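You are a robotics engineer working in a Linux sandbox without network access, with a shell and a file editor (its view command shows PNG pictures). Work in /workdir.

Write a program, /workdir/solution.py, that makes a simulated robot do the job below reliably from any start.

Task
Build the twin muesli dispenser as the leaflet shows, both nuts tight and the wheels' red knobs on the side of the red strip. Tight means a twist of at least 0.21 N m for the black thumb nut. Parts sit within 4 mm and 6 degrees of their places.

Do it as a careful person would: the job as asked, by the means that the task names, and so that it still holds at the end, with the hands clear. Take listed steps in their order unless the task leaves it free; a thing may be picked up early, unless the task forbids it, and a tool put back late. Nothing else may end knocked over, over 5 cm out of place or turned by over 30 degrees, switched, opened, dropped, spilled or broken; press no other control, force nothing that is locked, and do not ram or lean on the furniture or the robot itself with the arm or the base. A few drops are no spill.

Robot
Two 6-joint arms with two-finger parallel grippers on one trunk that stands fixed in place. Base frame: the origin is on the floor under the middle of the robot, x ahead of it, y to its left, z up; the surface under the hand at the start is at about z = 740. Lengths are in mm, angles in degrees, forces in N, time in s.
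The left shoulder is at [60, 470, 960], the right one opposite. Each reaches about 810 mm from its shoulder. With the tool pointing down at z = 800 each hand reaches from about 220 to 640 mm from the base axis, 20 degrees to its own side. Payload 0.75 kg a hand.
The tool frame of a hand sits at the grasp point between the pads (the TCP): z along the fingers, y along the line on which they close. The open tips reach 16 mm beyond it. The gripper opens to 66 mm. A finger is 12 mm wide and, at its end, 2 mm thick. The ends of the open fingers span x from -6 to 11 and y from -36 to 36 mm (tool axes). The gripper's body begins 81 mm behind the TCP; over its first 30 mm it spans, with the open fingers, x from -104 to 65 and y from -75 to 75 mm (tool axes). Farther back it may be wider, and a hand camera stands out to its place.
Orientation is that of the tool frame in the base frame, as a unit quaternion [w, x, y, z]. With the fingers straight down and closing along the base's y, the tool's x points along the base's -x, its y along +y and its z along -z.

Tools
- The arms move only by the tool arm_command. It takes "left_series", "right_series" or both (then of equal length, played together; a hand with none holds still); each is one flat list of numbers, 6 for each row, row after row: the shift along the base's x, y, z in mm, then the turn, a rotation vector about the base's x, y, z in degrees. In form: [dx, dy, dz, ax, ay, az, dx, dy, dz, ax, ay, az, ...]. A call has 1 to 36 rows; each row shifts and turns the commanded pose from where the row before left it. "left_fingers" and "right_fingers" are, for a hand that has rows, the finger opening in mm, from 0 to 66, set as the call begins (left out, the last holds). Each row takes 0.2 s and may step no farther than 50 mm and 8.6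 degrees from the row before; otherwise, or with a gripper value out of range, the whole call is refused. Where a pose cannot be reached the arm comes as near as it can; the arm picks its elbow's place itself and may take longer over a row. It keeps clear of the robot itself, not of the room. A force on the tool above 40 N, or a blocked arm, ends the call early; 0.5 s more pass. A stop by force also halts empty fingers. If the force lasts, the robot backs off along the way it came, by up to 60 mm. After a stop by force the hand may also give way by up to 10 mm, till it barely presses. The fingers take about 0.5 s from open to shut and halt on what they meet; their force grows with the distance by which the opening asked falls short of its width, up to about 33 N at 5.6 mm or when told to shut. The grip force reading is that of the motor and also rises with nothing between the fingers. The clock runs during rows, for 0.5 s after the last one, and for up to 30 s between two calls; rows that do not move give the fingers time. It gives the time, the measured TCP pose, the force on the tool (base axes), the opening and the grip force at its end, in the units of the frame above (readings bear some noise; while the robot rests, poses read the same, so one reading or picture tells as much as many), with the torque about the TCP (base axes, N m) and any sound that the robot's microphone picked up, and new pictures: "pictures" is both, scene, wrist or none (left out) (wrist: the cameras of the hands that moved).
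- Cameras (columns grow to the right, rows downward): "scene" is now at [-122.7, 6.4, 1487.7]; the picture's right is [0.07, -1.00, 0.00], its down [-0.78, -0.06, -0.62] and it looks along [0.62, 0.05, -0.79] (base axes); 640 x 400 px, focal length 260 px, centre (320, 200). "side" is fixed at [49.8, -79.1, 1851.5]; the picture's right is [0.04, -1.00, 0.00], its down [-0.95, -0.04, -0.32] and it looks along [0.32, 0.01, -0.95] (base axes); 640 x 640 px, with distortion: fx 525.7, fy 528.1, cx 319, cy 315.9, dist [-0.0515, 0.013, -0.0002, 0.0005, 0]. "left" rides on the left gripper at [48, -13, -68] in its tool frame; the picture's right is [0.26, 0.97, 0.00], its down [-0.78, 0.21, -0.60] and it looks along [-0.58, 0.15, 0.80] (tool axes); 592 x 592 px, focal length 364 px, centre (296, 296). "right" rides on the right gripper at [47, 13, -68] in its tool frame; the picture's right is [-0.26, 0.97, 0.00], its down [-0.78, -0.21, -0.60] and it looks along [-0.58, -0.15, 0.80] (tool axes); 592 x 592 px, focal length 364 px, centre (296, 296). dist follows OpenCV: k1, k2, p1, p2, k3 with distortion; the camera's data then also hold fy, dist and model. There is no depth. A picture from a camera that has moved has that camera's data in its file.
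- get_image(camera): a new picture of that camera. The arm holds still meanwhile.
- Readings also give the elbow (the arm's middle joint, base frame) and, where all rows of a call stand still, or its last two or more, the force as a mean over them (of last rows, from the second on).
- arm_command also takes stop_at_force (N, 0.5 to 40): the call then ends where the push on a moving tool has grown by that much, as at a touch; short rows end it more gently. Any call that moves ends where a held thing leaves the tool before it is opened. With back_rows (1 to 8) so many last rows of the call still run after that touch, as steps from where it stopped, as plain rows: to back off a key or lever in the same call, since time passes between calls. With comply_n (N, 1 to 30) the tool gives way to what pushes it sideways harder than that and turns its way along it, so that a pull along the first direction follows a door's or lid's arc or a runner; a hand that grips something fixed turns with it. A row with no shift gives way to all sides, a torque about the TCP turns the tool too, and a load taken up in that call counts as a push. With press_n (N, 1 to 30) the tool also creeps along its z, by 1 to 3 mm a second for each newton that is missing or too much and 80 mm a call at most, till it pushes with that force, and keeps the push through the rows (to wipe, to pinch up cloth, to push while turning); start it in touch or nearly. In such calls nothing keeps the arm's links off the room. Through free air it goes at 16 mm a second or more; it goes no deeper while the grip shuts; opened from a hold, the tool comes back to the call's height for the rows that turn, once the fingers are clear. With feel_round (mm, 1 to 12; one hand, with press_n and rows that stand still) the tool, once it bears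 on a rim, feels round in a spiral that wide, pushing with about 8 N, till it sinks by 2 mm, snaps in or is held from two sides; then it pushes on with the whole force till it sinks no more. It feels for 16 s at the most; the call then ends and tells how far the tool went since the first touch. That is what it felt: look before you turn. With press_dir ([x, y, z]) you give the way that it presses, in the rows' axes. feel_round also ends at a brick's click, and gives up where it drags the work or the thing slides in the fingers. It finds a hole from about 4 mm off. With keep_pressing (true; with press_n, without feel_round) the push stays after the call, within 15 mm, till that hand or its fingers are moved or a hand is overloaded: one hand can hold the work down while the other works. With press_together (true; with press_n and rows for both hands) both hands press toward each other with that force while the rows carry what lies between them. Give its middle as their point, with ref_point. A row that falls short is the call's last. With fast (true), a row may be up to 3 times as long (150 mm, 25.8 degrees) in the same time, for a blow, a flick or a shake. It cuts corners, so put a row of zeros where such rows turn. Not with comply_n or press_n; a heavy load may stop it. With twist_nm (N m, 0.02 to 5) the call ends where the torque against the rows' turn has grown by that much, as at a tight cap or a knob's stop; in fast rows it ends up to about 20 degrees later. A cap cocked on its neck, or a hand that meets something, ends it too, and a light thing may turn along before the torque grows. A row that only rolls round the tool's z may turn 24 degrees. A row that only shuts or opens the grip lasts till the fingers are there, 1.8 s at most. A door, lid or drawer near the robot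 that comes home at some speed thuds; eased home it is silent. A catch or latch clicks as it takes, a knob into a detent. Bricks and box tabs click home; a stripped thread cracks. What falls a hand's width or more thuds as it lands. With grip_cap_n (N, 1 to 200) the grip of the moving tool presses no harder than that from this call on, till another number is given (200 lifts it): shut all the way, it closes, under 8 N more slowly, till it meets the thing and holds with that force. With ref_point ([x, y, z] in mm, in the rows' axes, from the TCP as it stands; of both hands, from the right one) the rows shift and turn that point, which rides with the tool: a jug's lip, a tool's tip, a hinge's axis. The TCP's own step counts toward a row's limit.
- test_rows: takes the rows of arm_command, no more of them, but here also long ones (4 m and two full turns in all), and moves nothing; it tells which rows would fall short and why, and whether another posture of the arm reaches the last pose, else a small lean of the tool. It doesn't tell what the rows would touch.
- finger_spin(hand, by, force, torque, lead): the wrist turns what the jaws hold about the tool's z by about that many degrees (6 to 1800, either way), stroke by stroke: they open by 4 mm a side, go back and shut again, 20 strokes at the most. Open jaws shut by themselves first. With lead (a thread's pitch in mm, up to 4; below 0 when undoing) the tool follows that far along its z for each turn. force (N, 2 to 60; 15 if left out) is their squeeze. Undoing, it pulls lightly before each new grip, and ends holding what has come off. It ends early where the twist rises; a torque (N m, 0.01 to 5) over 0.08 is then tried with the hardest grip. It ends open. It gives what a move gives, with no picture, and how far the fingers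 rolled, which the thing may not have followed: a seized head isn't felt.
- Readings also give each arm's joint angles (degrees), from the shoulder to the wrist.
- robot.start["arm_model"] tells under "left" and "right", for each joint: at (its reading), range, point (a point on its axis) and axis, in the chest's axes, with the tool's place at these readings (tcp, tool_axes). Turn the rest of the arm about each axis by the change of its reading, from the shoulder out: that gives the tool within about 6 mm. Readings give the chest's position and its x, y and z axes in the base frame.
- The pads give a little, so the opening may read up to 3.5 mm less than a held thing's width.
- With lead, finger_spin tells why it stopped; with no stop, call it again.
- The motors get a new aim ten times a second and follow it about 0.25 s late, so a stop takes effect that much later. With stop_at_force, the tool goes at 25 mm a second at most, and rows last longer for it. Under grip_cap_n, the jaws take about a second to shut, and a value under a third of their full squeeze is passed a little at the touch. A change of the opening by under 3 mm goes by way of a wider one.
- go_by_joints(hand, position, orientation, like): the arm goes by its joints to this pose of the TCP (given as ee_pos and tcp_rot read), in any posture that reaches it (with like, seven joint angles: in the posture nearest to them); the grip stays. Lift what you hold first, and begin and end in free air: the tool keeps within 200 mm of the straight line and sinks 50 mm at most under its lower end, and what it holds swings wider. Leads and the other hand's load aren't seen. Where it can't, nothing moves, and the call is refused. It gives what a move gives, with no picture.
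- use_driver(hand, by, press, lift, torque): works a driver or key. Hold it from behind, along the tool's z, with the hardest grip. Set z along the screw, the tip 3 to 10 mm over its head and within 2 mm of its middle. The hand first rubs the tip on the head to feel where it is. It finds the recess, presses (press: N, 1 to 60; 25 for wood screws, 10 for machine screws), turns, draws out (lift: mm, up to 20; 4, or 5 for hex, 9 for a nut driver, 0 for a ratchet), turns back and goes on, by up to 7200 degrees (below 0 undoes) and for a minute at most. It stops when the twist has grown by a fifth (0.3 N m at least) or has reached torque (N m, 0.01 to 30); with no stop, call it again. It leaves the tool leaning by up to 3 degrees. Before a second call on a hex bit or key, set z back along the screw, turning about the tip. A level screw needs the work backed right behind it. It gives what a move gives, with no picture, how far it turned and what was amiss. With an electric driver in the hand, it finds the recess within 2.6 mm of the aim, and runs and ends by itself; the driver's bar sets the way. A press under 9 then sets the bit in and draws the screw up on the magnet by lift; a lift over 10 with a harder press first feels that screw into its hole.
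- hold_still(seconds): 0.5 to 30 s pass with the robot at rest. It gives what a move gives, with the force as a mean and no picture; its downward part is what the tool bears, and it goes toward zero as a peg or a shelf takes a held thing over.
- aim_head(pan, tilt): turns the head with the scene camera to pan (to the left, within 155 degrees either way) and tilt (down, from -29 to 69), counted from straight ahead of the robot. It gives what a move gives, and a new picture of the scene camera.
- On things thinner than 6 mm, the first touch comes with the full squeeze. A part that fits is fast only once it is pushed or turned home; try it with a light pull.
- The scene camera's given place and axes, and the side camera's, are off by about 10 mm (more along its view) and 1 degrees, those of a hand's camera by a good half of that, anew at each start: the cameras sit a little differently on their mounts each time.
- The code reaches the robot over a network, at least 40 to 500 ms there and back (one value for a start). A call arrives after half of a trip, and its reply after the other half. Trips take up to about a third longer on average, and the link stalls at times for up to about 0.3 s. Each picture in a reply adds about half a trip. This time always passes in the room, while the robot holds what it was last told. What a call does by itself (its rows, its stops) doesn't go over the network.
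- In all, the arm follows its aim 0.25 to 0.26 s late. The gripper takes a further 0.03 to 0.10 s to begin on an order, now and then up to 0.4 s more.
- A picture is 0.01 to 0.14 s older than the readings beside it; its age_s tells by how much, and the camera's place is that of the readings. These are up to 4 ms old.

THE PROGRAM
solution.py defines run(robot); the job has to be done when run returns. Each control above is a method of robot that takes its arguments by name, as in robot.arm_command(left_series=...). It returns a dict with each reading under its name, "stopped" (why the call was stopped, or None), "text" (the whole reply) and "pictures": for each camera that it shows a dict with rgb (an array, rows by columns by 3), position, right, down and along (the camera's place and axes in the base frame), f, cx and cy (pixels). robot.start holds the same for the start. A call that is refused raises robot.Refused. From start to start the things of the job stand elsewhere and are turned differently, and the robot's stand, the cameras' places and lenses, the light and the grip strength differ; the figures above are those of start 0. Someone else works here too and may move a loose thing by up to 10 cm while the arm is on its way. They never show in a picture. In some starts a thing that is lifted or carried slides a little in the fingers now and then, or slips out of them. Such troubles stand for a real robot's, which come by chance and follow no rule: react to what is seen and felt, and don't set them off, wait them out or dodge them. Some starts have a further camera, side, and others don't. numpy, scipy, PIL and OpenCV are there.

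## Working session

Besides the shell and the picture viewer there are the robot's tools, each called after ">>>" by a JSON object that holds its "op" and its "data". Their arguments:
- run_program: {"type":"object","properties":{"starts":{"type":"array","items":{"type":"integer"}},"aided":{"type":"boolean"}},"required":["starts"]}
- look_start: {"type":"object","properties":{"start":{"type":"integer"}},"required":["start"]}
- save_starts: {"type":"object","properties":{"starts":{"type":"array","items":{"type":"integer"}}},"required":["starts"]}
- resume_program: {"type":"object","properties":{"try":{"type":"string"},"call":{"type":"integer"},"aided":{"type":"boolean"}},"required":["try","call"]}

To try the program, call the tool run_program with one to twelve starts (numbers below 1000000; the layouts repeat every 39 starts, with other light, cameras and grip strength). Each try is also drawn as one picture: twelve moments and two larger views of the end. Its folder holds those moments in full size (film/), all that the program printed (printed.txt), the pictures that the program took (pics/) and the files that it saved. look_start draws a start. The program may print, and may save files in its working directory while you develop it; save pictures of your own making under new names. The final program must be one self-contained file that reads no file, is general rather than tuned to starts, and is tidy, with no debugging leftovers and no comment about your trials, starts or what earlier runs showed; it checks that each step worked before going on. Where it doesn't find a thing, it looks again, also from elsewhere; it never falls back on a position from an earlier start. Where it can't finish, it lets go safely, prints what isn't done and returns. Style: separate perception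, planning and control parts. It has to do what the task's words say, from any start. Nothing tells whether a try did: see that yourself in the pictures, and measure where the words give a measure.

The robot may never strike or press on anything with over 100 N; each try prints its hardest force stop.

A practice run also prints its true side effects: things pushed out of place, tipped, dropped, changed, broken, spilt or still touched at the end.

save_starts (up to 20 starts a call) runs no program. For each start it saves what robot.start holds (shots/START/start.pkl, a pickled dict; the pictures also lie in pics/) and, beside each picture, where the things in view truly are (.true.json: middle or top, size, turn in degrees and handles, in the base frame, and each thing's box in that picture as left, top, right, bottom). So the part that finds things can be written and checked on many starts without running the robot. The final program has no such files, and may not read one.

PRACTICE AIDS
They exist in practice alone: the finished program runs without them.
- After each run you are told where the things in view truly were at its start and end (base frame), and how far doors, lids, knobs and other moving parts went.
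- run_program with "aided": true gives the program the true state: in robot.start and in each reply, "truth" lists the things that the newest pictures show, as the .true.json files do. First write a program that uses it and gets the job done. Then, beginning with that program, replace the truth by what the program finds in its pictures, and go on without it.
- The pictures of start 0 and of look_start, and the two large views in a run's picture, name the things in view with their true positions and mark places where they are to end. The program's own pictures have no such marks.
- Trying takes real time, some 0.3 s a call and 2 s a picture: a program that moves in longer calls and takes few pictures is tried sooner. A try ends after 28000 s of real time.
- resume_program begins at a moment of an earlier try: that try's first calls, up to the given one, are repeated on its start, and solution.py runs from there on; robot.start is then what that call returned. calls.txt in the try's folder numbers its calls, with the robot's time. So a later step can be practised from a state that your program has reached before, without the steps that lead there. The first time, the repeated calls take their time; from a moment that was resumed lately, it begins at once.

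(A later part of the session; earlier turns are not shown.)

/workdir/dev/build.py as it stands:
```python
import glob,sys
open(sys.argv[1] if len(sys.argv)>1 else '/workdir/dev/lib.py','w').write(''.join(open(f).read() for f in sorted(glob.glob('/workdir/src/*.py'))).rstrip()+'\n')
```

```bash
cd /workdir && ls && ls src dev runs && wc -l src/*.py dev/*.py && cat src/70_job.py
```

```text
dev
ex
pics
runs
shots
solution.py
src
start0
tmp
dev:
build.py
bundle.py
calib.py
errm.py
fing.py
fing2.py
fric.py
hooks.py
lib.py
mk.sh
mk_leaf.py
parts_param.py
t_col.py
t_ekf.py
t_leaf.py
t_plan.py
t_scene.py
t_survey.py
t_why.py
t_world.py
util.py

runs:
002_start1
004_start0
005_start0
006_start0
007_start0
008_start0
008_start1
008_start10
008_start11
008_start13
008_start14
008_start18
008_start21
008_start24
008_start25
008_start27
008_start5
009_start20
009_start22
009_start4
009_start6

src:
00_head.py
10_geometry.py
20_shape.py
25_parts.py
27_kinds.py
30_edges.py
32_survey.py
35_linkage.py
40_belief.py
45_world.py
50_grips.py
55_planner.py
60_arm.py
70_job.py
    22 src/00_head.py
    96 src/10_geometry.py
   142 src/20_shape.py
   167 src/25_parts.py
    41 src/27_kinds.py
   267 src/30_edges.py
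   167 src/32_survey.py
    65 src/35_linkage.py
   174 src/40_belief.py
   178 src/45_world.py
    80 src/50_grips.py
   227 src/55_planner.py
   150 src/60_arm.py
   216 src/70_job.py
     2 dev/build.py
    60 dev/bundle.py
    64 dev/calib.py
    42 dev/errm.py
    25 dev/fing.py
    47 dev/fing2.py
    29 dev/fric.py
    83 dev/hooks.py
  1992 dev/lib.py
     7 dev/mk_leaf.py
    67 dev/parts_param.py
    26 dev/t_col.py
    59 dev/t_ekf.py
    10 dev/t_leaf.py
    49 dev/t_plan.py
    22 dev/t_scene.py
    25 dev/t_survey.py
    27 dev/t_why.py
    12 dev/t_world.py
    18 dev/util.py
  4658 total
# ---------------------------------------------------------------------------
# The job
# ---------------------------------------------------------------------------

def misfit(step, placement, goal):
    """How far sideways a part's guiding points are from their places at the goal."""
    return np.linalg.norm((carry(placement, step.guides) - carry(goal, step.guides))[:, :2], axis=1).max()


class Job:
    def __init__(self, robot):
        self.robot = robot
        self.world = World(robot.start)
        self.planner = Planner(self.world)
        self.arms = {hand: Arm(robot, self.world, hand) for hand in self.world.hands}
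        self.fitted = {}

    def run(self):
        for hand in self.world.hands:
            self.world.find_fingers(hand, self.robot.start["pictures"][hand.name])
        self.survey()
        for step in STEPS:
            for offset in step.offsets:
                self.install(step, offset)
        for arm in self.arms.values():
            self.park(arm)

    # Moving about

    def travel(self, arm, joints, opening=None, picture=False):
        hand = arm.hand
        route = self.planner.route(hand, joints, hand.opening if opening is None else max(opening, hand.opening))
        if route is None:
            raise Setback(f"there is no free way for the {hand.name} arm")
        arm.synchronise()
        arm.follow(route, 30 if self.world.load(hand) else 40, opening, picture)

    def park(self, arm):
        joints = arm.linkage.joints(pose(arm.linkage.shoulder * (0, 1.06, 0) + (330, 0, 1080), DOWN))
        if np.abs(joints - arm.hand.joints).max() > 4:
            self.travel(arm, joints)

    def engage(self, hand):
        """The arm of this hand, with the other one out of its way."""
        for other, arm in self.arms.items():
            if other is not hand:
                self.park(arm)
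        return self.arms[hand]

    # Finding the parts

    def glimpse(self):
        for arm in self.arms.values():
            self.park(arm)
        reply = self.robot.aim_head(pan=0, tilt=48)
        self.world.read(reply)
        self.world.glimpse(reply["pictures"]["scene"])

    def inspect(self, spot, tried, hands=None):
        """Looks at a spot with a hand's camera, from a direction not yet tried."""
        options = [(*self.planner.viewpoint(hand, spot, tried), hand) for hand in hands or self.world.hands]
        cost, joints, direction, hand = min(options, key=lambda option: option[0])
        if joints is not None:
            tried.append(direction)
            arm = self.engage(hand)
            self.travel(arm, joints, picture=True)
            arm.look()

    def survey(self):
        self.glimpse()
        tried = {thing: [] for thing in self.world.things}
        for hand in self.world.hands:
            towards = unit((hand.linkage.shoulder - self.world.base.centre()) * (1, 1, 0))
            self.inspect(self.world.base.placement()[:3, 3] + 60 * towards, [], [hand])
        for _ in range(20):
            pending = [thing for thing in self.world.unsure() if thing.located and len(tried[thing]) < 3]
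            if not pending:
                break
            thing = min(pending, key=lambda thing: thing.centre()[1])
            self.inspect(thing.centre(), tried[thing])

    # Fitting a part

    def goal(self, step, offset):
        support = self.world.base
        local = pose((offset, 0, step.height))
        if step.support is not BASE:
            key = min((key for key in self.fitted if key[0].kind is step.support), key=lambda key: abs(key[1] - offset))
            support, local = self.fitted[key], pose((offset - key[1], 0, step.height - key[0].height))
        turns = [spun(1, angle) for angle in range(0, 360, 15)] if step.kind is WHEEL else step.kind.twins()
        return Goal(local, turns, step, support)

    def part_for(self, step, offset):
        """Of the loose parts of the step's kind, the one that lies farthest towards this side of the base."""
        loose = [thing for thing in self.world.all(step.kind) if thing.located and thing not in self.fitted.values()]
        if not loose:
            raise Setback(f"no {step.kind.name} is in sight")
        return max(loose, key=lambda thing: offset * carry(inverse(self.world.base.placement()), thing.centre())[0])

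    def install(self, step, offset):
        goal = self.goal(step, offset)
        thing = self.part_for(step, offset)
        source, target = self.planner.standing(thing), self.planner.destination(thing, goal)
        plan = transfer(source, target)
        if plan is None or plan.cost > 14:
            stop = self.planner.relay(thing, source, target, 40 if plan is None else plan.cost)
            if stop:
                self.bring(thing, stop)
        self.bring(thing, goal)
        self.fitted[step, offset] = thing

    def bring(self, thing, goal):
        arm, plan = self.approach(thing, goal)
        self.pick(arm, thing, plan.grip)
        self.place(arm, thing, plan, goal)

    def approach(self, thing, goal):
        """Goes to hover over a part, and plans anew if it is not where it was thought to be."""
        for _ in range(4):
            plan = transfer(self.planner.standing(thing), self.planner.destination(thing, goal))
            if plan is None:
                raise Setback(f"there is no way to take the {thing.kind.name} to its place")
            thing.local = thing.local @ thing.kind.twins()[plan.twin]
            arm, tool = self.engage(plan.hand), thing.placement() @ plan.grip.tool
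            self.travel(arm, arm.hand.joints_for(backed(tool, HOVER)), plan.grip.opening, picture=True)
            if thing not in arm.look(thing):
                raise Setback(f"the {thing.kind.name} is not where it was")
            change = step_between(tool, thing.placement() @ plan.grip.tool)
            if np.linalg.norm(change[:3]) < 8 and np.linalg.norm(change[3:]) < 6:
                return arm, plan
        raise Setback(f"the {thing.kind.name} does not stay in its place")

    def pick(self, arm, thing, grip):
        hand = arm.hand
        for distance in HOVER / 2, 0, 0, 0:
            arm.line(backed(thing.placement() @ grip.tool, distance), 8, picture=True)
            arm.look(thing)
            error = carry(thing.placement() @ grip.tool, PAD) - carry(hand.placement(), PAD)
            if np.linalg.norm(error) < 1.0:
                break
        arm.set_fingers(0)
        if abs(hand.opening - grip.width + 1.5) > 4:
            raise Setback(f"the fingers did not close on the {thing.kind.name}")
        thing.attach(hand)
        thing.loosen((0.7, 0.7, 0.7, 1.5, 2.0, 1.5), pose(PAD))
        thing.support = 0.0
        arm.servo.loosen(0.1)
        arm.line(lifted(hand.placement(), LIFT), 8, picture=True)
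        if thing not in arm.look():
            raise Setback(f"the {thing.kind.name} is not seen in the hand")

    def place(self, arm, thing, plan, goal):
        def target():
            return goal.placement() @ goal.turns[plan.turn]

        def aim(height):
            return lifted(target(), height) @ inverse(thing.local)

        def height():
            return thing.placement()[2, 3] - target()[2, 3]

        def go(level, pace, free=True, shift=np.zeros(3)):
            arm.line(shifted(aim(level), shift), pace, picture=True, free=free)
            arm.look(goal.support, self.world.base)

        step, entry = goal.step, goal.entry()
        self.travel(arm, arm.hand.joints_for(aim(entry + ABOVE)), picture=True)
        arm.look(goal.support, self.world.base)
        if step is None:
            go(5, 6)
            go(-1.5, 3, free=False)
        else:
            for attempt in range(6):
                shift = about(2, 135 * attempt) @ (0.7 * min(attempt, 1), 0, 0)
                go(entry + 8, 6)
                for gap in 4.0, 3.5, 3.0, 2.5, 2.0:
                    go(entry + gap, 3, shift=shift)
                    if misfit(step, thing.placement(), shifted(target(), shift)) < 0.25 + 0.2 * step.play:
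                        break
                if thing.kind is NUT:
                    self.screw(arm, thing, aim, height, entry)
                    break
                end = plan.grip.drop or -2.0
                go(max(entry - 7, end), 2.5, free=False, shift=shift)
                if height() < entry - 3:
                    if entry - 7 > end:
                        go(end, 6, free=False)
                    if height() < max(end, 0) + 1.5:
                        break
            else:
                raise Setback(f"the {thing.kind.name} does not go in")
        arm.set_fingers(plan.grip.opening)
        thing.attach(self.world.base if step else None)
        if step and thing.kind is not WHEEL:
            thing.local = thing.local @ inverse(goal.turns[plan.turn])
        thing.loosen((0.7, 0.7, 1.0 + plan.grip.drop, 1, 1, 1))
        arm.servo.loosen(0.1)
        arm.line(backed(arm.hand.placement(), HOVER), 10, picture=True)
        seen = arm.look(thing)

    def screw(self, arm, thing, aim, height, entry):
        arm.line(aim(entry - 4), 2, picture=True, free=False)
        arm.look(self.world.base)
        thing.attach(self.world.base)
        for _ in range(5):
            reply = arm.call("finger_spin", hand=arm.hand.name, by=1440, lead=1.25, torque=0.3)
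            arm.assume_command()
            thing.loosen((1, 1, 4, 2, 2, 0))
            arm.look(thing)
            if height() < 1.0:
                break
        thing.attach(arm.hand)


def run(robot):
    Job(robot).run()
```

```bash
cd /workdir && cat src/60_arm.py && cat dev/hooks.py && cat dev/mk.sh
```

```text
# ---------------------------------------------------------------------------
# Control: driving the soft joints onto their aims
# ---------------------------------------------------------------------------

class Setback(Exception):
    """Something did not go as planned."""


class Servo:
    """Learns how far each joint rests from its command: by a sag, and by friction against its last motion."""

    SAG = np.array([0.0, 0.20, 0.12, 0.15, 0.17, 0.0])
    FRICTION = np.array([0.12, 0.12, 0.43, 0.22, 0.25, 0.22])
    LOADED_FRICTION = np.array([0.0, 0.12, 0.0, 0.0, 0.12, 0.0])

    def __init__(self, linkage):
        self.linkage = linkage
        self.learned = np.zeros((6, 2))
        self.covariance = np.tile(np.diag([0.15, 0.07]) ** 2, (6, 1, 1))

    def lag(self, joints, ways):
        loads = self.linkage.loads(joints)
        friction = np.maximum(self.FRICTION + self.LOADED_FRICTION * np.abs(loads) + self.learned[:, 1], 0.02)
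        return self.SAG * loads + self.learned[:, 0] - ways * friction

    def commands(self, start, postures):
        """The joint commands that lead through the postures, and the way that each joint moves last."""
        commands, ways, reached = [], np.zeros(6), start
        for joints in postures:
            moving = np.abs(joints - reached) > 0.015
            ways, reached = np.where(moving, np.sign(joints - reached), ways), np.where(moving, joints, reached)
            commands.append(joints - self.lag(joints, ways))
        return commands, ways

    def loosen(self, sag, friction=0.0):
        self.covariance += np.diag([sag, friction]) ** 2

    def learn(self, start, aim, reached, ways, noise):
        travel = math.sqrt(np.linalg.norm(aim - start))
        self.loosen(0.015 + 0.014 * travel, 0.005 + 0.003 * travel)
        for k in np.nonzero(ways)[0]:
            slopes = np.array([1.0, -ways[k]])
            shared = self.covariance[k] @ slopes
            gain = shared / (slopes @ shared + noise ** 2)
            self.learned[k] += gain * np.clip(reached[k] - aim[k], -0.6, 0.6)
            self.covariance[k] -= np.outer(gain, shared)


class Arm:
    """Moves one hand. Its aims are true poses, as the world's belief has them."""

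    def __init__(self, robot, world, hand):
        self.robot, self.world, self.hand, self.linkage = robot, world, hand, hand.linkage
        self.servo = Servo(hand.linkage)
        self.command, self.exact = None, False
        self.picture = None

    def call(self, control, **arguments):
        """Uses one of the robot's controls and takes in its readings."""
        try:
            reply = getattr(self.robot, control)(**arguments)
        except self.robot.Refused as refusal:
            raise Setback(f"the robot refused a call ({refusal})") from None
        self.world.read(reply)
        self.picture = (reply.get("pictures") or {}).get(self.hand.name)
        return reply

    def assume_command(self):
        """After a motion of the robot's own, the command is only known to lie near the readings."""
        self.command = self.linkage.tool(self.hand.joints - self.servo.lag(self.hand.joints, 0))
        self.exact = False
        self.servo.loosen(0.2)

    def synchronise(self):
        """In free air, sets the command anew by an absolute move to where the hand is."""
        if not self.exact:
            self.assume_command()
            quaternion = np.roll(Rotation.from_matrix(self.command[:3, :3]).as_quat(), 1)
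            like = np.insert(self.hand.joints * self.linkage.senses, 2, 0.0)
            self.call("go_by_joints", hand=self.hand.name, position=self.command[:3, 3].tolist(),
                      orientation=quaternion.tolist(), like=like.tolist())
            self.exact = True

    def play(self, commands, opening=None, picture=False, **options):
        """Sends joint commands, one for each row. Gives the last reply."""
        name = self.hand.name
        if opening is not None:
            options[f"{name}_fingers"] = opening
        for first in range(0, len(commands), 36):
            poses = [self.command] + [self.linkage.tool(joints) for joints in commands[first:first + 36]]
            rows = np.concatenate([step_between(a, b) for a, b in zip(poses, poses[1:])])
            pictures = "wrist" if picture and first + 36 >= len(commands) else "none"
            reply = self.call("arm_command", **{f"{name}_series": rows.tolist()}, pictures=pictures, **options)
            self.command = poses[-1]
            if reply["stopped"]:
                self.assume_command()
                break
        return reply

    def paced(self, waypoints, pace):
        """Postures along the waypoints, so many mm a row at most, easing in and out."""
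        path = [self.hand.joints]
        for joints in waypoints:
            path += list(np.linspace(path[-1], joints, math.ceil(np.abs(joints - path[-1]).max() / 3) + 2)[1:])
        tools = [self.linkage.tool(joints) for joints in path]
        steps = np.array([step_between(a, b) for a, b in zip(tools, tools[1:])])
        turning = np.maximum(np.linalg.norm(steps[:, 3:], axis=1), np.abs(np.diff(path, axis=0)).max(1))
        rows = np.maximum(np.linalg.norm(steps[:, :3], axis=1) / pace, turning / min(7.0, pace / 3))
        marks = np.r_[0, np.cumsum(rows + 1e-9)]
        for count in itertools.count(1):
            speeds = np.minimum(np.minimum(np.arange(1, count + 1), np.arange(count, 0, -1)) * max(0.34, 5 / pace), 1)
            if speeds.sum() >= marks[-1]:
                reached = np.cumsum(speeds) / speeds.sum() * marks[-1]
                return list(np.transpose([np.interp(reached, marks, column) for column in np.transpose(path)]))

    def follow(self, waypoints, pace, opening=None, picture=False, free=True):
        """Moves through postures. In free air it learns from where it ends, and leaves the joints at ease."""
        start, aim = self.hand.joints, waypoints[-1]
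        commands, ways = self.servo.commands(start, self.paced(waypoints, pace))
        reply = self.play(commands + commands[-1:] * 2 + [aim - self.servo.lag(aim, 0)], opening, picture)
        if reply["stopped"]:
            raise Setback(f"the {self.hand.name} arm was stopped ({reply['stopped']})")
        if free:
            if np.linalg.norm(step_between(self.hand.tool(aim), self.hand.placement())[:3]) > 15:
                self.assume_command()
                raise Setback(f"the {self.hand.name} arm fell short of its aim")
            self.servo.learn(start, aim, self.hand.joints, ways, 0.025 if picture else 0.05)

    def line(self, tool, pace, opening=None, picture=False, free=True):
        """Moves the tool straight to a pose."""
        here = self.hand.placement()
        step = step_between(here, tool)
        shares = np.linspace(0, 1, math.ceil(np.linalg.norm(step) / 8) + 2)[1:]
        waypoints = [self.hand.joints_for(nudged(here, share * step)) for share in shares]
        if min(map(self.linkage.room, waypoints)) < min(-7, self.linkage.room(self.hand.joints) - 1):
            raise Setback(f"the {self.hand.name} arm cannot reach its aim")
        self.follow(waypoints, pace, opening, picture, free)

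    def set_fingers(self, opening, picture=False):
        """Opens or shuts the fingers while the joints are at ease."""
        self.play([self.hand.joints - self.servo.lag(self.hand.joints, 0)] * 4, opening, picture)

    def look(self, *focus, fallen=False):
        """Measures things in the newest picture of this hand. Gives those seen."""
        if self.picture is None:
            self.set_fingers(None, picture=True)
        picture, self.picture = self.picture, None
        return self.world.look(self.hand, picture, focus, fallen)




# ===== development hooks =====
import pickle, time, traceback, builtins, os, re
np.set_printoptions(linewidth=200, suppress=True, precision=1)
_F = None
_S = dict(t=0, n=0, truth=[], k=0)
def log(*a):
    builtins.print('[%d %.0fs]' % (_S['n'], _S['t']), *a, file=_F, flush=True)
def print(*a):
    log('PRINT', *a); builtins.print(*a)
_NAMES = {'dispenser base': BASE, 'wooden yoke': YOKE, 'portion cup': CUP, 'black pillar': PILLAR, 'wheel chamber': CHAMBER, 'paddle wheel': WHEEL, 'clear hopper': HOPPER, 'hopper lid': LID, 'black thumb nut': NUT}
class Proxy:
    def __init__(s, robot): s._r = robot; s.start = robot.start; s.Refused = robot.Refused
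    def __getattr__(s, name):
        f = getattr(s._r, name)
        def g(**kw):
            _S['n'] += 1
            try: r = f(**kw)
            except Exception as e:
                log('REFUSED', name, e); raise
            _S['t'] = r.get('time', _S['t']); _S['r'] = r
            if r.get('pictures') and 'truth' in r: _S['truth'] = r['truth']
            extra = [l for l in r['text'].split('\n') if not re.match(r'(left_|right_|time:|chest|head pan|truth)', l) and l.strip()]
            if extra or r.get('stopped'): log('TEXT', name, {k: v for k, v in kw.items() if 'series' not in k} if name != 'arm_command' else '', ' / '.join(extra)[:600], '| stopped:', r.get('stopped'))
            return r
        return g
def _overlay(W, hand, picture, things, name):
    view = W.view(picture, hand.camera); im = picture['rgb'][..., ::-1].copy()
    for t in things:
        T = t.seen_from(hand.camera)[0]; o = Outline(view, t.shape, T, W.around(t, hand.camera))
        if len(o) < 3: continue
        o.search(T, 3); w = o.misfit(T, 1.2)[1] / o.weights
        for p, k in zip(view.project(carry(T, o.points)), w): cv2.circle(im, tuple(np.rint(p * 4).astype(int)), 3, (0, 255, 0) if k > .3 else (0, 0, 255), -1, cv2.LINE_AA, 2)
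    cv2.imwrite(name, im, [cv2.IMWRITE_JPEG_QUALITY, 88])
_correct = Belief.correct
def correct(self, node, camera, s):
    if isinstance(node, Thing) and s.edges: _S.setdefault('c', []).append('%s%s %.2f/%d/%.0f' % ('*' if node.held() else '', node.kind.name[:3], s.support, s.edges, s.surprise))
    return _correct(self, node, camera, s)
Belief.correct = correct
_look = World.look
def look(self, hand, picture, *a, **kw):
    _S['c'] = []; t0 = time.process_time(); seen = _look(self, hand, picture, *a, **kw); load = self.load(hand); txt = ''
    if load:
        g = _S.get('goal')
        if g is not None and np.linalg.norm((g() - load.placement())[:2, 3]) < 15: txt += ' off%s' % step_between(g(), load.placement())
        if _S.get('grip') is not None: txt += ' inhand%s' % step_between(pose(PAD), load.local @ _S['grip'].tool @ pose(PAD))
        c = [t for t in _S['truth'] if _NAMES.get(t['name']) is load.kind]
        if c:
            t = min(c, key=lambda t: np.linalg.norm(t['centre'] - load.centre())); txt += ' true dz %.0f tilt %s' % (t['centre'][2] - load.centre()[2], t['tilt'])
    elif _S.get('thing') is not None and _S.get('grip') is not None and _S['thing'].parent is None:
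        txt += ' togo%s' % step_between(hand.placement() @ pose(PAD), _S['thing'].placement() @ _S['grip'].tool @ pose(PAD))
    log(' look', hand.name[0], ' '.join(_S['c']), txt, 'F%s' % np.array(_S['r'][hand.name + '_wrist_force']).round(), 'op', hand.opening, 'unsure %s' % [t.kind.name for t in self.unsure()] if self.unsure() else '', '%.1fs' % (time.process_time() - t0))
    _overlay(self, hand, picture, set(seen) | ({load} if load else set()) | {t for t in (a[0] if a else ()) if t is not None}, 'o%03d.jpg' % _S['n'])
    return seen
World.look = look
_pick = Job.pick
def pick(self, arm, thing, grip):
    _S.update(thing=thing, grip=grip, goal=None); T = grip.tool
    log('PICK', thing.kind.name, arm.hand.name, thing.centre(), 'tilt %.0f' % ((180 - lean(T)) * (1 if T[2, 0] < 0 else -1)), 'drop', grip.drop, 'q', arm.hand.joints)
    return _pick(self, arm, thing, grip)
Job.pick = pick
_place = Job.place
def place(self, arm, thing, plan, goal):
    _S.update(goal=lambda: goal.placement() @ goal.turns[plan.turn]); log('PLACE', thing.kind.name, goal.placement()[:3, 3], 'table' if goal.step is None else '', 'cost %.1f' % plan.cost)
    r = _place(self, arm, thing, plan, goal)
    log('PLACED', thing.kind.name, step_between(goal.placement(), thing.placement())); _S.update(thing=None, goal=None)
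    return r
Job.place = place
_learn = Servo.learn
_SERVO = []
def learn(self, start, aim, reached, ways, noise):
    _SERVO.append((_S['n'], self.linkage.senses[0], start, aim, reached, ways, self.learned.copy())); return _learn(self, start, aim, reached, ways, noise)
Servo.learn = learn
_run = run
def run(robot):
    global _F
    _F = open('log.txt', 'w'); t0 = time.time()
    try: _run(Proxy(robot))
    except Exception as e:
        log('EXC', traceback.format_exc()); builtins.print('EXC', repr(e))
    pickle.dump(_SERVO, open('servo.pkl', 'wb'))
    builtins.print('calls', _S['n'], 'sim %.0f real %.0f cpu %.0f' % (_S['t'], time.time() - t0, time.process_time()))
#!/bin/bash
# builds solution.py with development hooks (extra files given as arguments are appended)
cd /workdir && python dev/build.py && cat dev/lib.py dev/hooks.py "$@" > solution.py && python -c "import solution"
```

```bash
cd /workdir && cat src/00_head.py src/10_geometry.py src/20_shape.py src/25_parts.py src/27_kinds.py
```

```text
"""Builds the twin muesli dispenser with a two-armed robot.

Perception finds the parts with the head's camera and measures them with the hands' cameras; the
same measurements calibrate the arms. Planning picks a hand, a grip and a free path for each part.
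Control drives the soft joints onto their aims, and the job checks each step before the next.
"""

import functools
import itertools
import math
from dataclasses import dataclass, field

import cv2
import numpy as np
from scipy.linalg import block_diag
from scipy.spatial import ConvexHull
from scipy.spatial.transform import Rotation

TABLE = 740.0
UP = np.array([0.0, 0.0, 1.0])


# ---------------------------------------------------------------------------
# Geometry: a pose is a 4 x 4 matrix, lengths are in mm and angles in degrees
# ---------------------------------------------------------------------------

def turn(vector):
    """The rotation matrix of a rotation vector."""
    return Rotation.from_rotvec(np.array(vector, float), degrees=True).as_matrix()


def turn_vector(matrix):
    return Rotation.from_matrix(matrix).as_rotvec(degrees=True)


def about(axis, angle):
    """The rotation about axis 0, 1 or 2."""
    c, s = math.cos(math.radians(angle)), math.sin(math.radians(angle))
    i, j = (axis + 1) % 3, (axis + 2) % 3
    matrix = np.eye(3)
    matrix[i, i], matrix[i, j], matrix[j, i], matrix[j, j] = c, -s, s, c
    return matrix


def pose(position=(0, 0, 0), rotation=None):
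    matrix = np.eye(4)
    matrix[:3, 3] = position
    if rotation is not None:
        matrix[:3, :3] = rotation
    return matrix


def inverse(frame):
    return pose(-frame[:3, :3].T @ frame[:3, 3], frame[:3, :3].T)


def carry(frame, points):
    """Points given in a frame, as seen from outside it."""
    return np.asarray(points, float) @ frame[:3, :3].T + frame[:3, 3]


def nudged(frame, step):
    """The frame shifted by step[:3] and turned about its own origin by step[3:]."""
    return pose(frame[:3, 3] + step[:3], turn(step[3:]) @ frame[:3, :3])


def step_between(start, end):
    return np.r_[end[:3, 3] - start[:3, 3], turn_vector(end[:3, :3] @ start[:3, :3].T)]


def lever(offset):
    """The matrix that takes a frame's small step to the step of a point at this offset from its origin."""
    matrix = np.eye(6)
    matrix[:3, 3:] = np.radians(np.cross(np.eye(3), offset)).T
    return matrix


def both(rotation):
    """The matrix that turns both halves of a step."""
    return np.kron(np.eye(2), rotation)


def shifted(frame, shift):
    return pose(frame[:3, 3] + shift, frame[:3, :3])


def raised(frame, height):
    return shifted(frame, height * UP)


def spun(axis, angle):
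    return pose(rotation=about(axis, angle))


def unit(vectors):
    vectors = np.asarray(vectors, float)
    return vectors / np.maximum(np.linalg.norm(vectors, axis=-1, keepdims=True), 1e-9)


def pointing(start, end):
    """A frame at the start whose z axis points to the end."""
    x, y, z = unit(end - start)
    return pose(start, about(2, heading((x, y))) @ about(1, heading((z, math.hypot(x, y)))))


def heading(vector):
    return math.degrees(math.atan2(vector[1], vector[0]))


def lean(frame):
    """The angle between the frame's z axis and the vertical."""
    return math.degrees(math.acos(np.clip(frame[2, 2], -1, 1)))


def wrapped(angle, period=360.0):
    return (angle + period / 2) % period - period / 2


# ---------------------------------------------------------------------------
# Models of the things: convex solids, and the edges that a camera can see
# ---------------------------------------------------------------------------

MAT, WHITE, BLACK, RED, WOOD, STEEL, CLEAR, UNKNOWN = range(8)


def wireframe(corners, faces, spacing=6.0):
    """Points along the edges of a convex solid."""
    corners = corners[ConvexHull(corners).vertices]
    touching = (np.abs(corners @ faces[:, :3].T + faces[:, 3]) < 0.05).astype(int)
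    points = [corners]
    for i, j in zip(*np.nonzero(np.triu(touching @ touching.T >= 2, 1))):
        count = math.ceil(np.linalg.norm(corners[j] - corners[i]) / spacing)
        points.append(np.linspace(corners[i], corners[j], count + 1)[1:-1])
    points = np.vstack(points)
    return points[np.unique(np.rint(points / 2.5), axis=0, return_index=True)[1]]


def pair(half):
    return -half, half


class Shape:
    """A rigid thing, made of convex solids."""

    def __init__(self, spacing=2.5):
        self.spacing = spacing
        self.solids, self.materials, self.cones = [], [], []
        self.points, self.tangents = np.zeros((0, 3)), np.zeros((0, 3))

    def solid(self, corners, material):
        self.solids.append(np.array(corners, float))
        self.materials.append(material)

    def block(self, xs, ys, zs, material, frame=np.eye(4)):
        self.solid(carry(frame, list(itertools.product(xs, ys, zs))), material)

    def drum(self, radii, heights, material, bore=None, frame=np.eye(4), outline=True):
        """A cylinder or cone along z, hollow if the radii of a bore are given."""
        count = 16
        angles = np.linspace(0, 2 * np.pi, count + 1)

        def rim(radius, z):
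            return carry(frame, np.c_[radius * np.cos(angles), radius * np.sin(angles), np.full(count + 1, z)])

        outer = [rim(r, z) for r, z in zip(radii, heights)]
        if bore is None:
            self.solid(np.vstack(outer), material)
        else:
            inner = [rim(r / math.cos(np.pi / count), z) for r, z in zip(bore, heights)]
            for k in range(count):
                self.solid(np.vstack([ring[k:k + 2] for ring in outer + inner]), material)
        if outline:
            self.cones.append((frame, radii, heights))

    def path(self, corners, closed=False, frame=np.eye(4)):
        corners = carry(frame, corners)
        if closed:
            corners = np.vstack([corners, corners[:1]])
        for a, b in zip(corners, corners[1:]):
            count = max(1, int(np.linalg.norm(b - a) / self.spacing))
            shares = (np.arange(count)[:, None] + 0.5) / count
            self._add(a + shares * (b - a), np.tile(unit(b - a), (count, 1)))

    def rectangle(self, xs, ys, z):
        self.path([(xs[0], ys[0], z), (xs[1], ys[0], z), (xs[1], ys[1], z), (xs[0], ys[1], z)], closed=True)

    def uprights(self, xs, ys, zs):
        for x, y in itertools.product(xs, ys):
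            self.path([(x, y, zs[0]), (x, y, zs[1])])

    def circle(self, radius, z, frame=np.eye(4)):
        count = max(14, int(2 * np.pi * radius / self.spacing))
        a = np.arange(count) * 2 * np.pi / count
        self._add(carry(frame, np.c_[radius * np.cos(a), radius * np.sin(a), np.full(count, z)]),
                  np.c_[-np.sin(a), np.cos(a), np.zeros(count)] @ frame[:3, :3].T)

    def _add(self, points, tangents):
        self.points = np.vstack([self.points, points])
        self.tangents = np.vstack([self.tangents, tangents])

    def finish(self):
        faces = [np.unique(ConvexHull(s).equations.round(4), axis=0) for s in self.solids]
        self.skin = np.vstack([wireframe(s, f) for s, f in zip(self.solids, faces)])
        self.planes = np.vstack(faces)
        self.first_plane = np.cumsum([0] + [len(f) for f in faces[:-1]])
        self.materials = np.array(self.materials)
        self.corners = np.vstack(self.solids)
        self.hull = self.corners[ConvexHull(self.corners).vertices]
        self.low, self.high = self.corners.min(0), self.corners.max(0)
        self.middle = (self.low + self.high) / 2
        self.radius = np.linalg.norm(self.corners - self.middle, axis=1).max()
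        return self

    def edges(self, eye):
        """Points and tangents of the fixed edges, and of the round sides' outlines as seen from the eye."""
        points, tangents = [self.points], [self.tangents]
        for frame, (r0, r1), (z0, z1) in self.cones:
            x, y, z = carry(inverse(frame), eye)
            share = (r0 + (r1 - r0) * (z - z0) / (z1 - z0)) / max(math.hypot(x, y), 1e-6)
            if abs(share) > 0.95:
                continue
            count = max(1, int((z1 - z0) / self.spacing))
            for angle in math.atan2(y, x) + math.acos(share) * np.array([-1, 1]):
                c, s = math.cos(angle), math.sin(angle)
                a, b = carry(frame, [(r0 * c, r0 * s, z0), (r1 * c, r1 * s, z1)])
                points.append(a + (np.arange(count)[:, None] + 0.5) / count * (b - a))
                tangents.append(np.tile(unit(b - a), (count, 1)))
        return np.vstack(points), np.vstack(tangents)

    def cast(self, eye, rays, margin=0.0, tinted=False):
        """Distance and material of the first opaque solid along each unit ray, the solids grown by the margin.

        If tinted, a clear solid counts where there is no opaque one.
        """
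        depth, material = np.full(len(rays), np.inf), np.full(len(rays), UNKNOWN)
        towards = self.middle - eye
        near = np.nonzero(towards @ towards - (rays @ towards) ** 2 < (self.radius + abs(margin) + 1) ** 2)[0]
        if len(near) == 0:
            return depth, material
        gaps = (margin - self.planes[:, 3] - self.planes[:, :3] @ eye).astype(np.float32)[:, None]
        slopes = (self.planes[:, :3] @ rays[near].T).astype(np.float32)
        slopes[np.abs(slopes) < 1e-7] = 1e-7
        crossing = gaps / slopes
        enter = np.maximum.reduceat(np.where(slopes < 0, crossing, 0), self.first_plane)
        leave = np.minimum.reduceat(np.where(slopes > 0, crossing, np.inf), self.first_plane)
        enter[enter >= leave] = np.inf
        clear = (self.materials == CLEAR)[:, None]
        if not tinted:
            enter[clear[:, 0]] = np.inf
        first = (enter + 1e4 * clear).argmin(0)
        depth[near] = enter[first, np.arange(len(near))]
        material[near] = np.where(np.isfinite(depth[near]), self.materials[first], UNKNOWN)
        return depth, material

    def clearance(self, points):
        """A lower bound of each point's distance from the solids; below zero inside them."""
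        heights = self.planes[:, :3] @ points.T + self.planes[:, 3:]
        return np.maximum.reduceat(heights, self.first_plane).min(0)


def base_shape():
    shape = Shape(4.0)
    plate = pair(154.6), pair(54.7)
    shape.block(*plate, (3.0, 13.8), STEEL)
    shape.rectangle(*plate, 3.0)
    shape.rectangle(*plate, 13.8)
    shape.block(pair(100), (-55.9, -41.9), (3.0, 14.7), RED)
    shape.rectangle(pair(100), (-55.9, -41.9), 14.7)
    shape.path([(-100, -55.9, 14), (-100, -55.9, 3), (100, -55.9, 3), (100, -55.9, 14)])
    for side in pair(1):
        rod, ring = pose((135 * side, 0, 0)), pose((50 * side, 0, 0))
        shape.drum((3.9, 3.9), (13.8, 120.8), STEEL, frame=rod)
        shape.circle(3.0, 122.0, rod)
        shape.drum((28.9, 28.9), (13.8, 18.9), BLACK, bore=(25, 25), frame=ring, outline=False)
        for radius, z in itertools.product((25.0, 28.9), (13.8, 18.9)):
            shape.circle(radius, z, ring)
    return shape.finish()


def yoke_shape():
    shape = Shape(3.5)
    for ys in (-28.8, -18.7), (18.7, 28.8):
        shape.block(pair(152.8), ys, (0, 10), WOOD)
    for xs in (-152.8, -68.7), pair(31.3), (68.7, 152.8):
        shape.block(xs, pair(28.8), (0, 10), WOOD)
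    for z in 0, 10:
        shape.rectangle(pair(152.8), pair(28.8), z)
        for side in pair(1):
            shape.rectangle((31.3 * side, 68.7 * side), pair(18.7), z)
            shape.circle(4.7, z, pose((135 * side, 0, 0)))
    return shape.finish()


def cup_shape():
    shape = Shape()
    shape.drum((22.8, 28.0), (0, 42), WHITE, bore=(20.2, 25.4))
    shape.drum((21.8, 21.8), (0, 2.5), WHITE, outline=False)
    for radius, z in (22.8, 0), (28.0, 42), (25.4, 42):
        shape.circle(radius, z)
    return shape.finish()


def pillar_shape():
    shape = Shape()
    shape.drum((11.8, 11.8), (0, 80), BLACK)
    for radius, z in itertools.product((11.8, 4.3), (0, 80)):
        shape.circle(radius, z)
    return shape.finish()


def nut_shape():
    shape = Shape(2.0)
    shape.drum((14.7, 14.7), (5.6, 17), BLACK)
    shape.drum((9.0, 9.0), (0, 5.6), BLACK, outline=False)
    for radius, z in (14.7, 5.6), (14.7, 17), (3.9, 17):
        shape.circle(radius, z)
    return shape.finish()


def chamber_shape():
    shape = Shape()
    outer, inner, spigot, hole = 27.9, 24.6, 17.4, 14.7
    slot = [(8.0, 74), (4.8, 68.5), (4.8, 35.9)]
    for side in pair(1):
        wall = inner * side, outer * side
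        shape.block(wall, pair(outer), (12.3, 74), WHITE)
        shape.block(pair(outer), wall, (12.3, 35.9), WHITE)
        for half, zs in (outer, (12.3, 14.9)), (spigot, (0, 12.3)):
            shape.block((hole * side, half * side), pair(half), zs, WHITE)
            shape.block(pair(half), (hole * side, half * side), zs, WHITE)
        for cheek in pair(1):
            shape.solid([(cheek * x, y, z) for y in wall for x, z in slot + [(outer, 35.9), (outer, 74)]], WHITE)
        for half in inner, outer:
            shape.path([(half * side, -half, 74), (half * side, half, 74)])
            rim = [(half, 74)] + slot
            shape.path([(x, half * side, z) for x, z in [(-x, z) for x, z in rim] + rim[::-1]])
    shape.uprights(pair(outer), pair(outer), (12.3, 74))
    for half, z in (outer, 12.3), (hole, 14.9), (spigot, 0):
        shape.rectangle(pair(half), pair(half), z)
    return shape.finish()


def wheel_shape():
    """The axle runs along y through the origin, which lies amid the paddles; the knob is on the -y side."""
    shape = Shape()
    axle = spun(0, -90)
    shape.drum((14.5, 14.5), (-53.7, -35.9), RED, frame=axle)
    shape.drum((3.9, 3.9), (-35.9, 33.7), STEEL, frame=axle)
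    shape.drum((7.0, 7.0), pair(22.4), WHITE, frame=axle, outline=False)
    for radius, z in (14.5, -53.7), (14.5, -35.9), (3.9, 33.7):
        shape.circle(radius, z, axle)
    for angle in range(0, 360, 60):
        paddle = axle @ spun(2, angle)
        shape.block((0, 21), pair(1), pair(22.4), WHITE, paddle)
        shape.path([(7, 0, -22.4), (21, 0, -22.4), (21, 0, 22.4), (7, 0, 22.4)], frame=paddle)
    return shape.finish()


def hopper_shape():
    shape = Shape(3.0)
    for side, (half, zs) in itertools.product(pair(1), ((23.3, (0, 8.1)), (28.0, (8.1, 11.6)))):
        shape.block((21 * side, half * side), pair(half), zs, BLACK)
        shape.block(pair(half), (21 * side, half * side), zs, BLACK)
    for half, z in (21.0, 0), (23.3, 0), (28.0, 8.1), (28.0, 11.6):
        shape.rectangle(pair(half), pair(half), z)
    shape.drum((27.1, 41.0), (11.6, 30.2), CLEAR, bore=(24.5, 38))
    shape.drum((41.0, 41.0), (30.2, 108), CLEAR, bore=(38, 38))
    for radius, z in (24.5, 11.6), (41.1, 101), (41.1, 108), (38.0, 108):
        shape.circle(radius, z)
    return shape.finish()


def lid_shape():
    shape = Shape(3.0)
    shape.drum((34.5, 34.5), (0, 8.1), BLACK, outline=False)
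    shape.drum((41.6, 41.6), (8.1, 12.4), RED, outline=False)
    shape.drum((10.4, 10.4), (12.4, 32), RED)
    for radius, z in (34.5, 0), (41.6, 8.1), (41.6, 12.4), (10.4, 12.4), (10.4, 32):
        shape.circle(radius, z)
    return shape.finish()


def leaflet_shape():
    """The card leans back along x from its foot."""
    shape = Shape(8.0)
    card = spun(1, 30)
    shape.block((0, 3), pair(212), (0, 303), WHITE, card)
    shape.path([(0, -212, 0), (0, 212, 0), (0, 212, 303), (0, -212, 303)], closed=True, frame=card)
    return shape.finish()


@functools.cache
def jaws_shape(opening):
    """The two fingers, with the edges that the hand's camera sees."""
    shape = Shape(1.5)
    back, front, outside = (-0.9, -0.1, 15.6), (8.8, 0.1, 16.0), (8.8, 1.6, 16.0)
    tip = [back, front, outside, (-0.9, 1.4, 15.6), (-23.2, 6.15, -45), (-23.2, 26, -45),
           (-20, 24.6, -36), (19.3, 24.6, -36), (19.3, 3.5, -36)]
    root = [(x, y, z) for z, xs, ys in ((-32, (-19, 19), (4.5, 23)), (-43, (-25, 31), (5.5, 27)),
                                       (-55, (-26, 32), (7, 28)), (-81, (-22, 22), (7, 29)))
            for x in xs for y in ys]
    for side in pair(1):
        finger = pose((0, side * opening / 2, 0), np.diag([1, side, 1]))
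        shape.solid(carry(finger, tip), BLACK)
        shape.solid(carry(finger, root), BLACK)
        shape.path([(-23.2, 6.15, -45), back, front], frame=finger)
        shape.path([outside, (15.0, 15.3, -15)], frame=finger)
    return shape.finish()


def gripper_shape(side):
    shape = Shape()
    shape.block(pair(25), pair(75), (-112, -80), BLACK)
    shape.solid([(x, y, z) for x, z in ((38, -76), (58, -60), (66, -72), (60, -96), (20, -96))
                 for y in (13 * side - 14, 13 * side + 14)], BLACK)
    shape.solid([(x, y, z) for x, z in ((-104, -112), (-80, -86), (-30, -110), (-30, -150), (-72, -150))
                 for y in pair(26)], BLACK)
    shape.drum((40, 45), (-225, -112), BLACK, outline=False)
    return shape.finish()


def link_shape(radius, length):
    shape = Shape()
    shape.drum((radius, radius), (-radius, length + radius / 2), BLACK, outline=False)
    return shape.finish()


# ---------------------------------------------------------------------------
# The kinds of things, and where the leaflet puts them
# ---------------------------------------------------------------------------

@dataclass(eq=False)
class Kind:
    """A kind of thing. It looks the same when turned by the period about its axis; a round one has period 0."""
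    name: str
    shape: Shape
    material: int
    count: int
    period: float
    axis: int = 2
    rests: list = field(default_factory=lambda: [np.eye(4)])

    def twins(self):
        """The turns that leave the thing looking the same."""
        return [spun(self.axis, angle) for angle in np.arange(0, 360, self.period or 10)]

    def yaw_period(self, rest):
        """The same period for turns on the table."""
        return self.period if abs(rest[2, self.axis]) > 0.99 else 360


def lying(shape, rotation):
    return pose((0, 0, -(shape.hull @ rotation[2]).min()), rotation)


LEAFLET = Kind("leaflet", leaflet_shape(), WHITE, 1, 360)
BASE = Kind("base", base_shape(), STEEL, 1, 360)
CUP = Kind("cup", cup_shape(), WHITE, 2, 0)
PILLAR = Kind("pillar", pillar_shape(), BLACK, 2, 0)
YOKE = Kind("yoke", yoke_shape(), WOOD, 1, 180)
NUT = Kind("nut", nut_shape(), BLACK, 2, 0)
CHAMBER = Kind("chamber", chamber_shape(), WHITE, 2, 180)
WHEEL = Kind("wheel", wheel_shape(), WHITE, 2, 60, axis=1, rests=[pose((0, 0, 18.4))])
HOPPER = Kind("hopper", hopper_shape(), CLEAR, 2, 90)
LID = Kind("lid", lid_shape(), RED, 2, 0)
KINDS = [LEAFLET, BASE, YOKE, CUP, PILLAR, NUT, CHAMBER, WHEEL, HOPPER, LID]
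```

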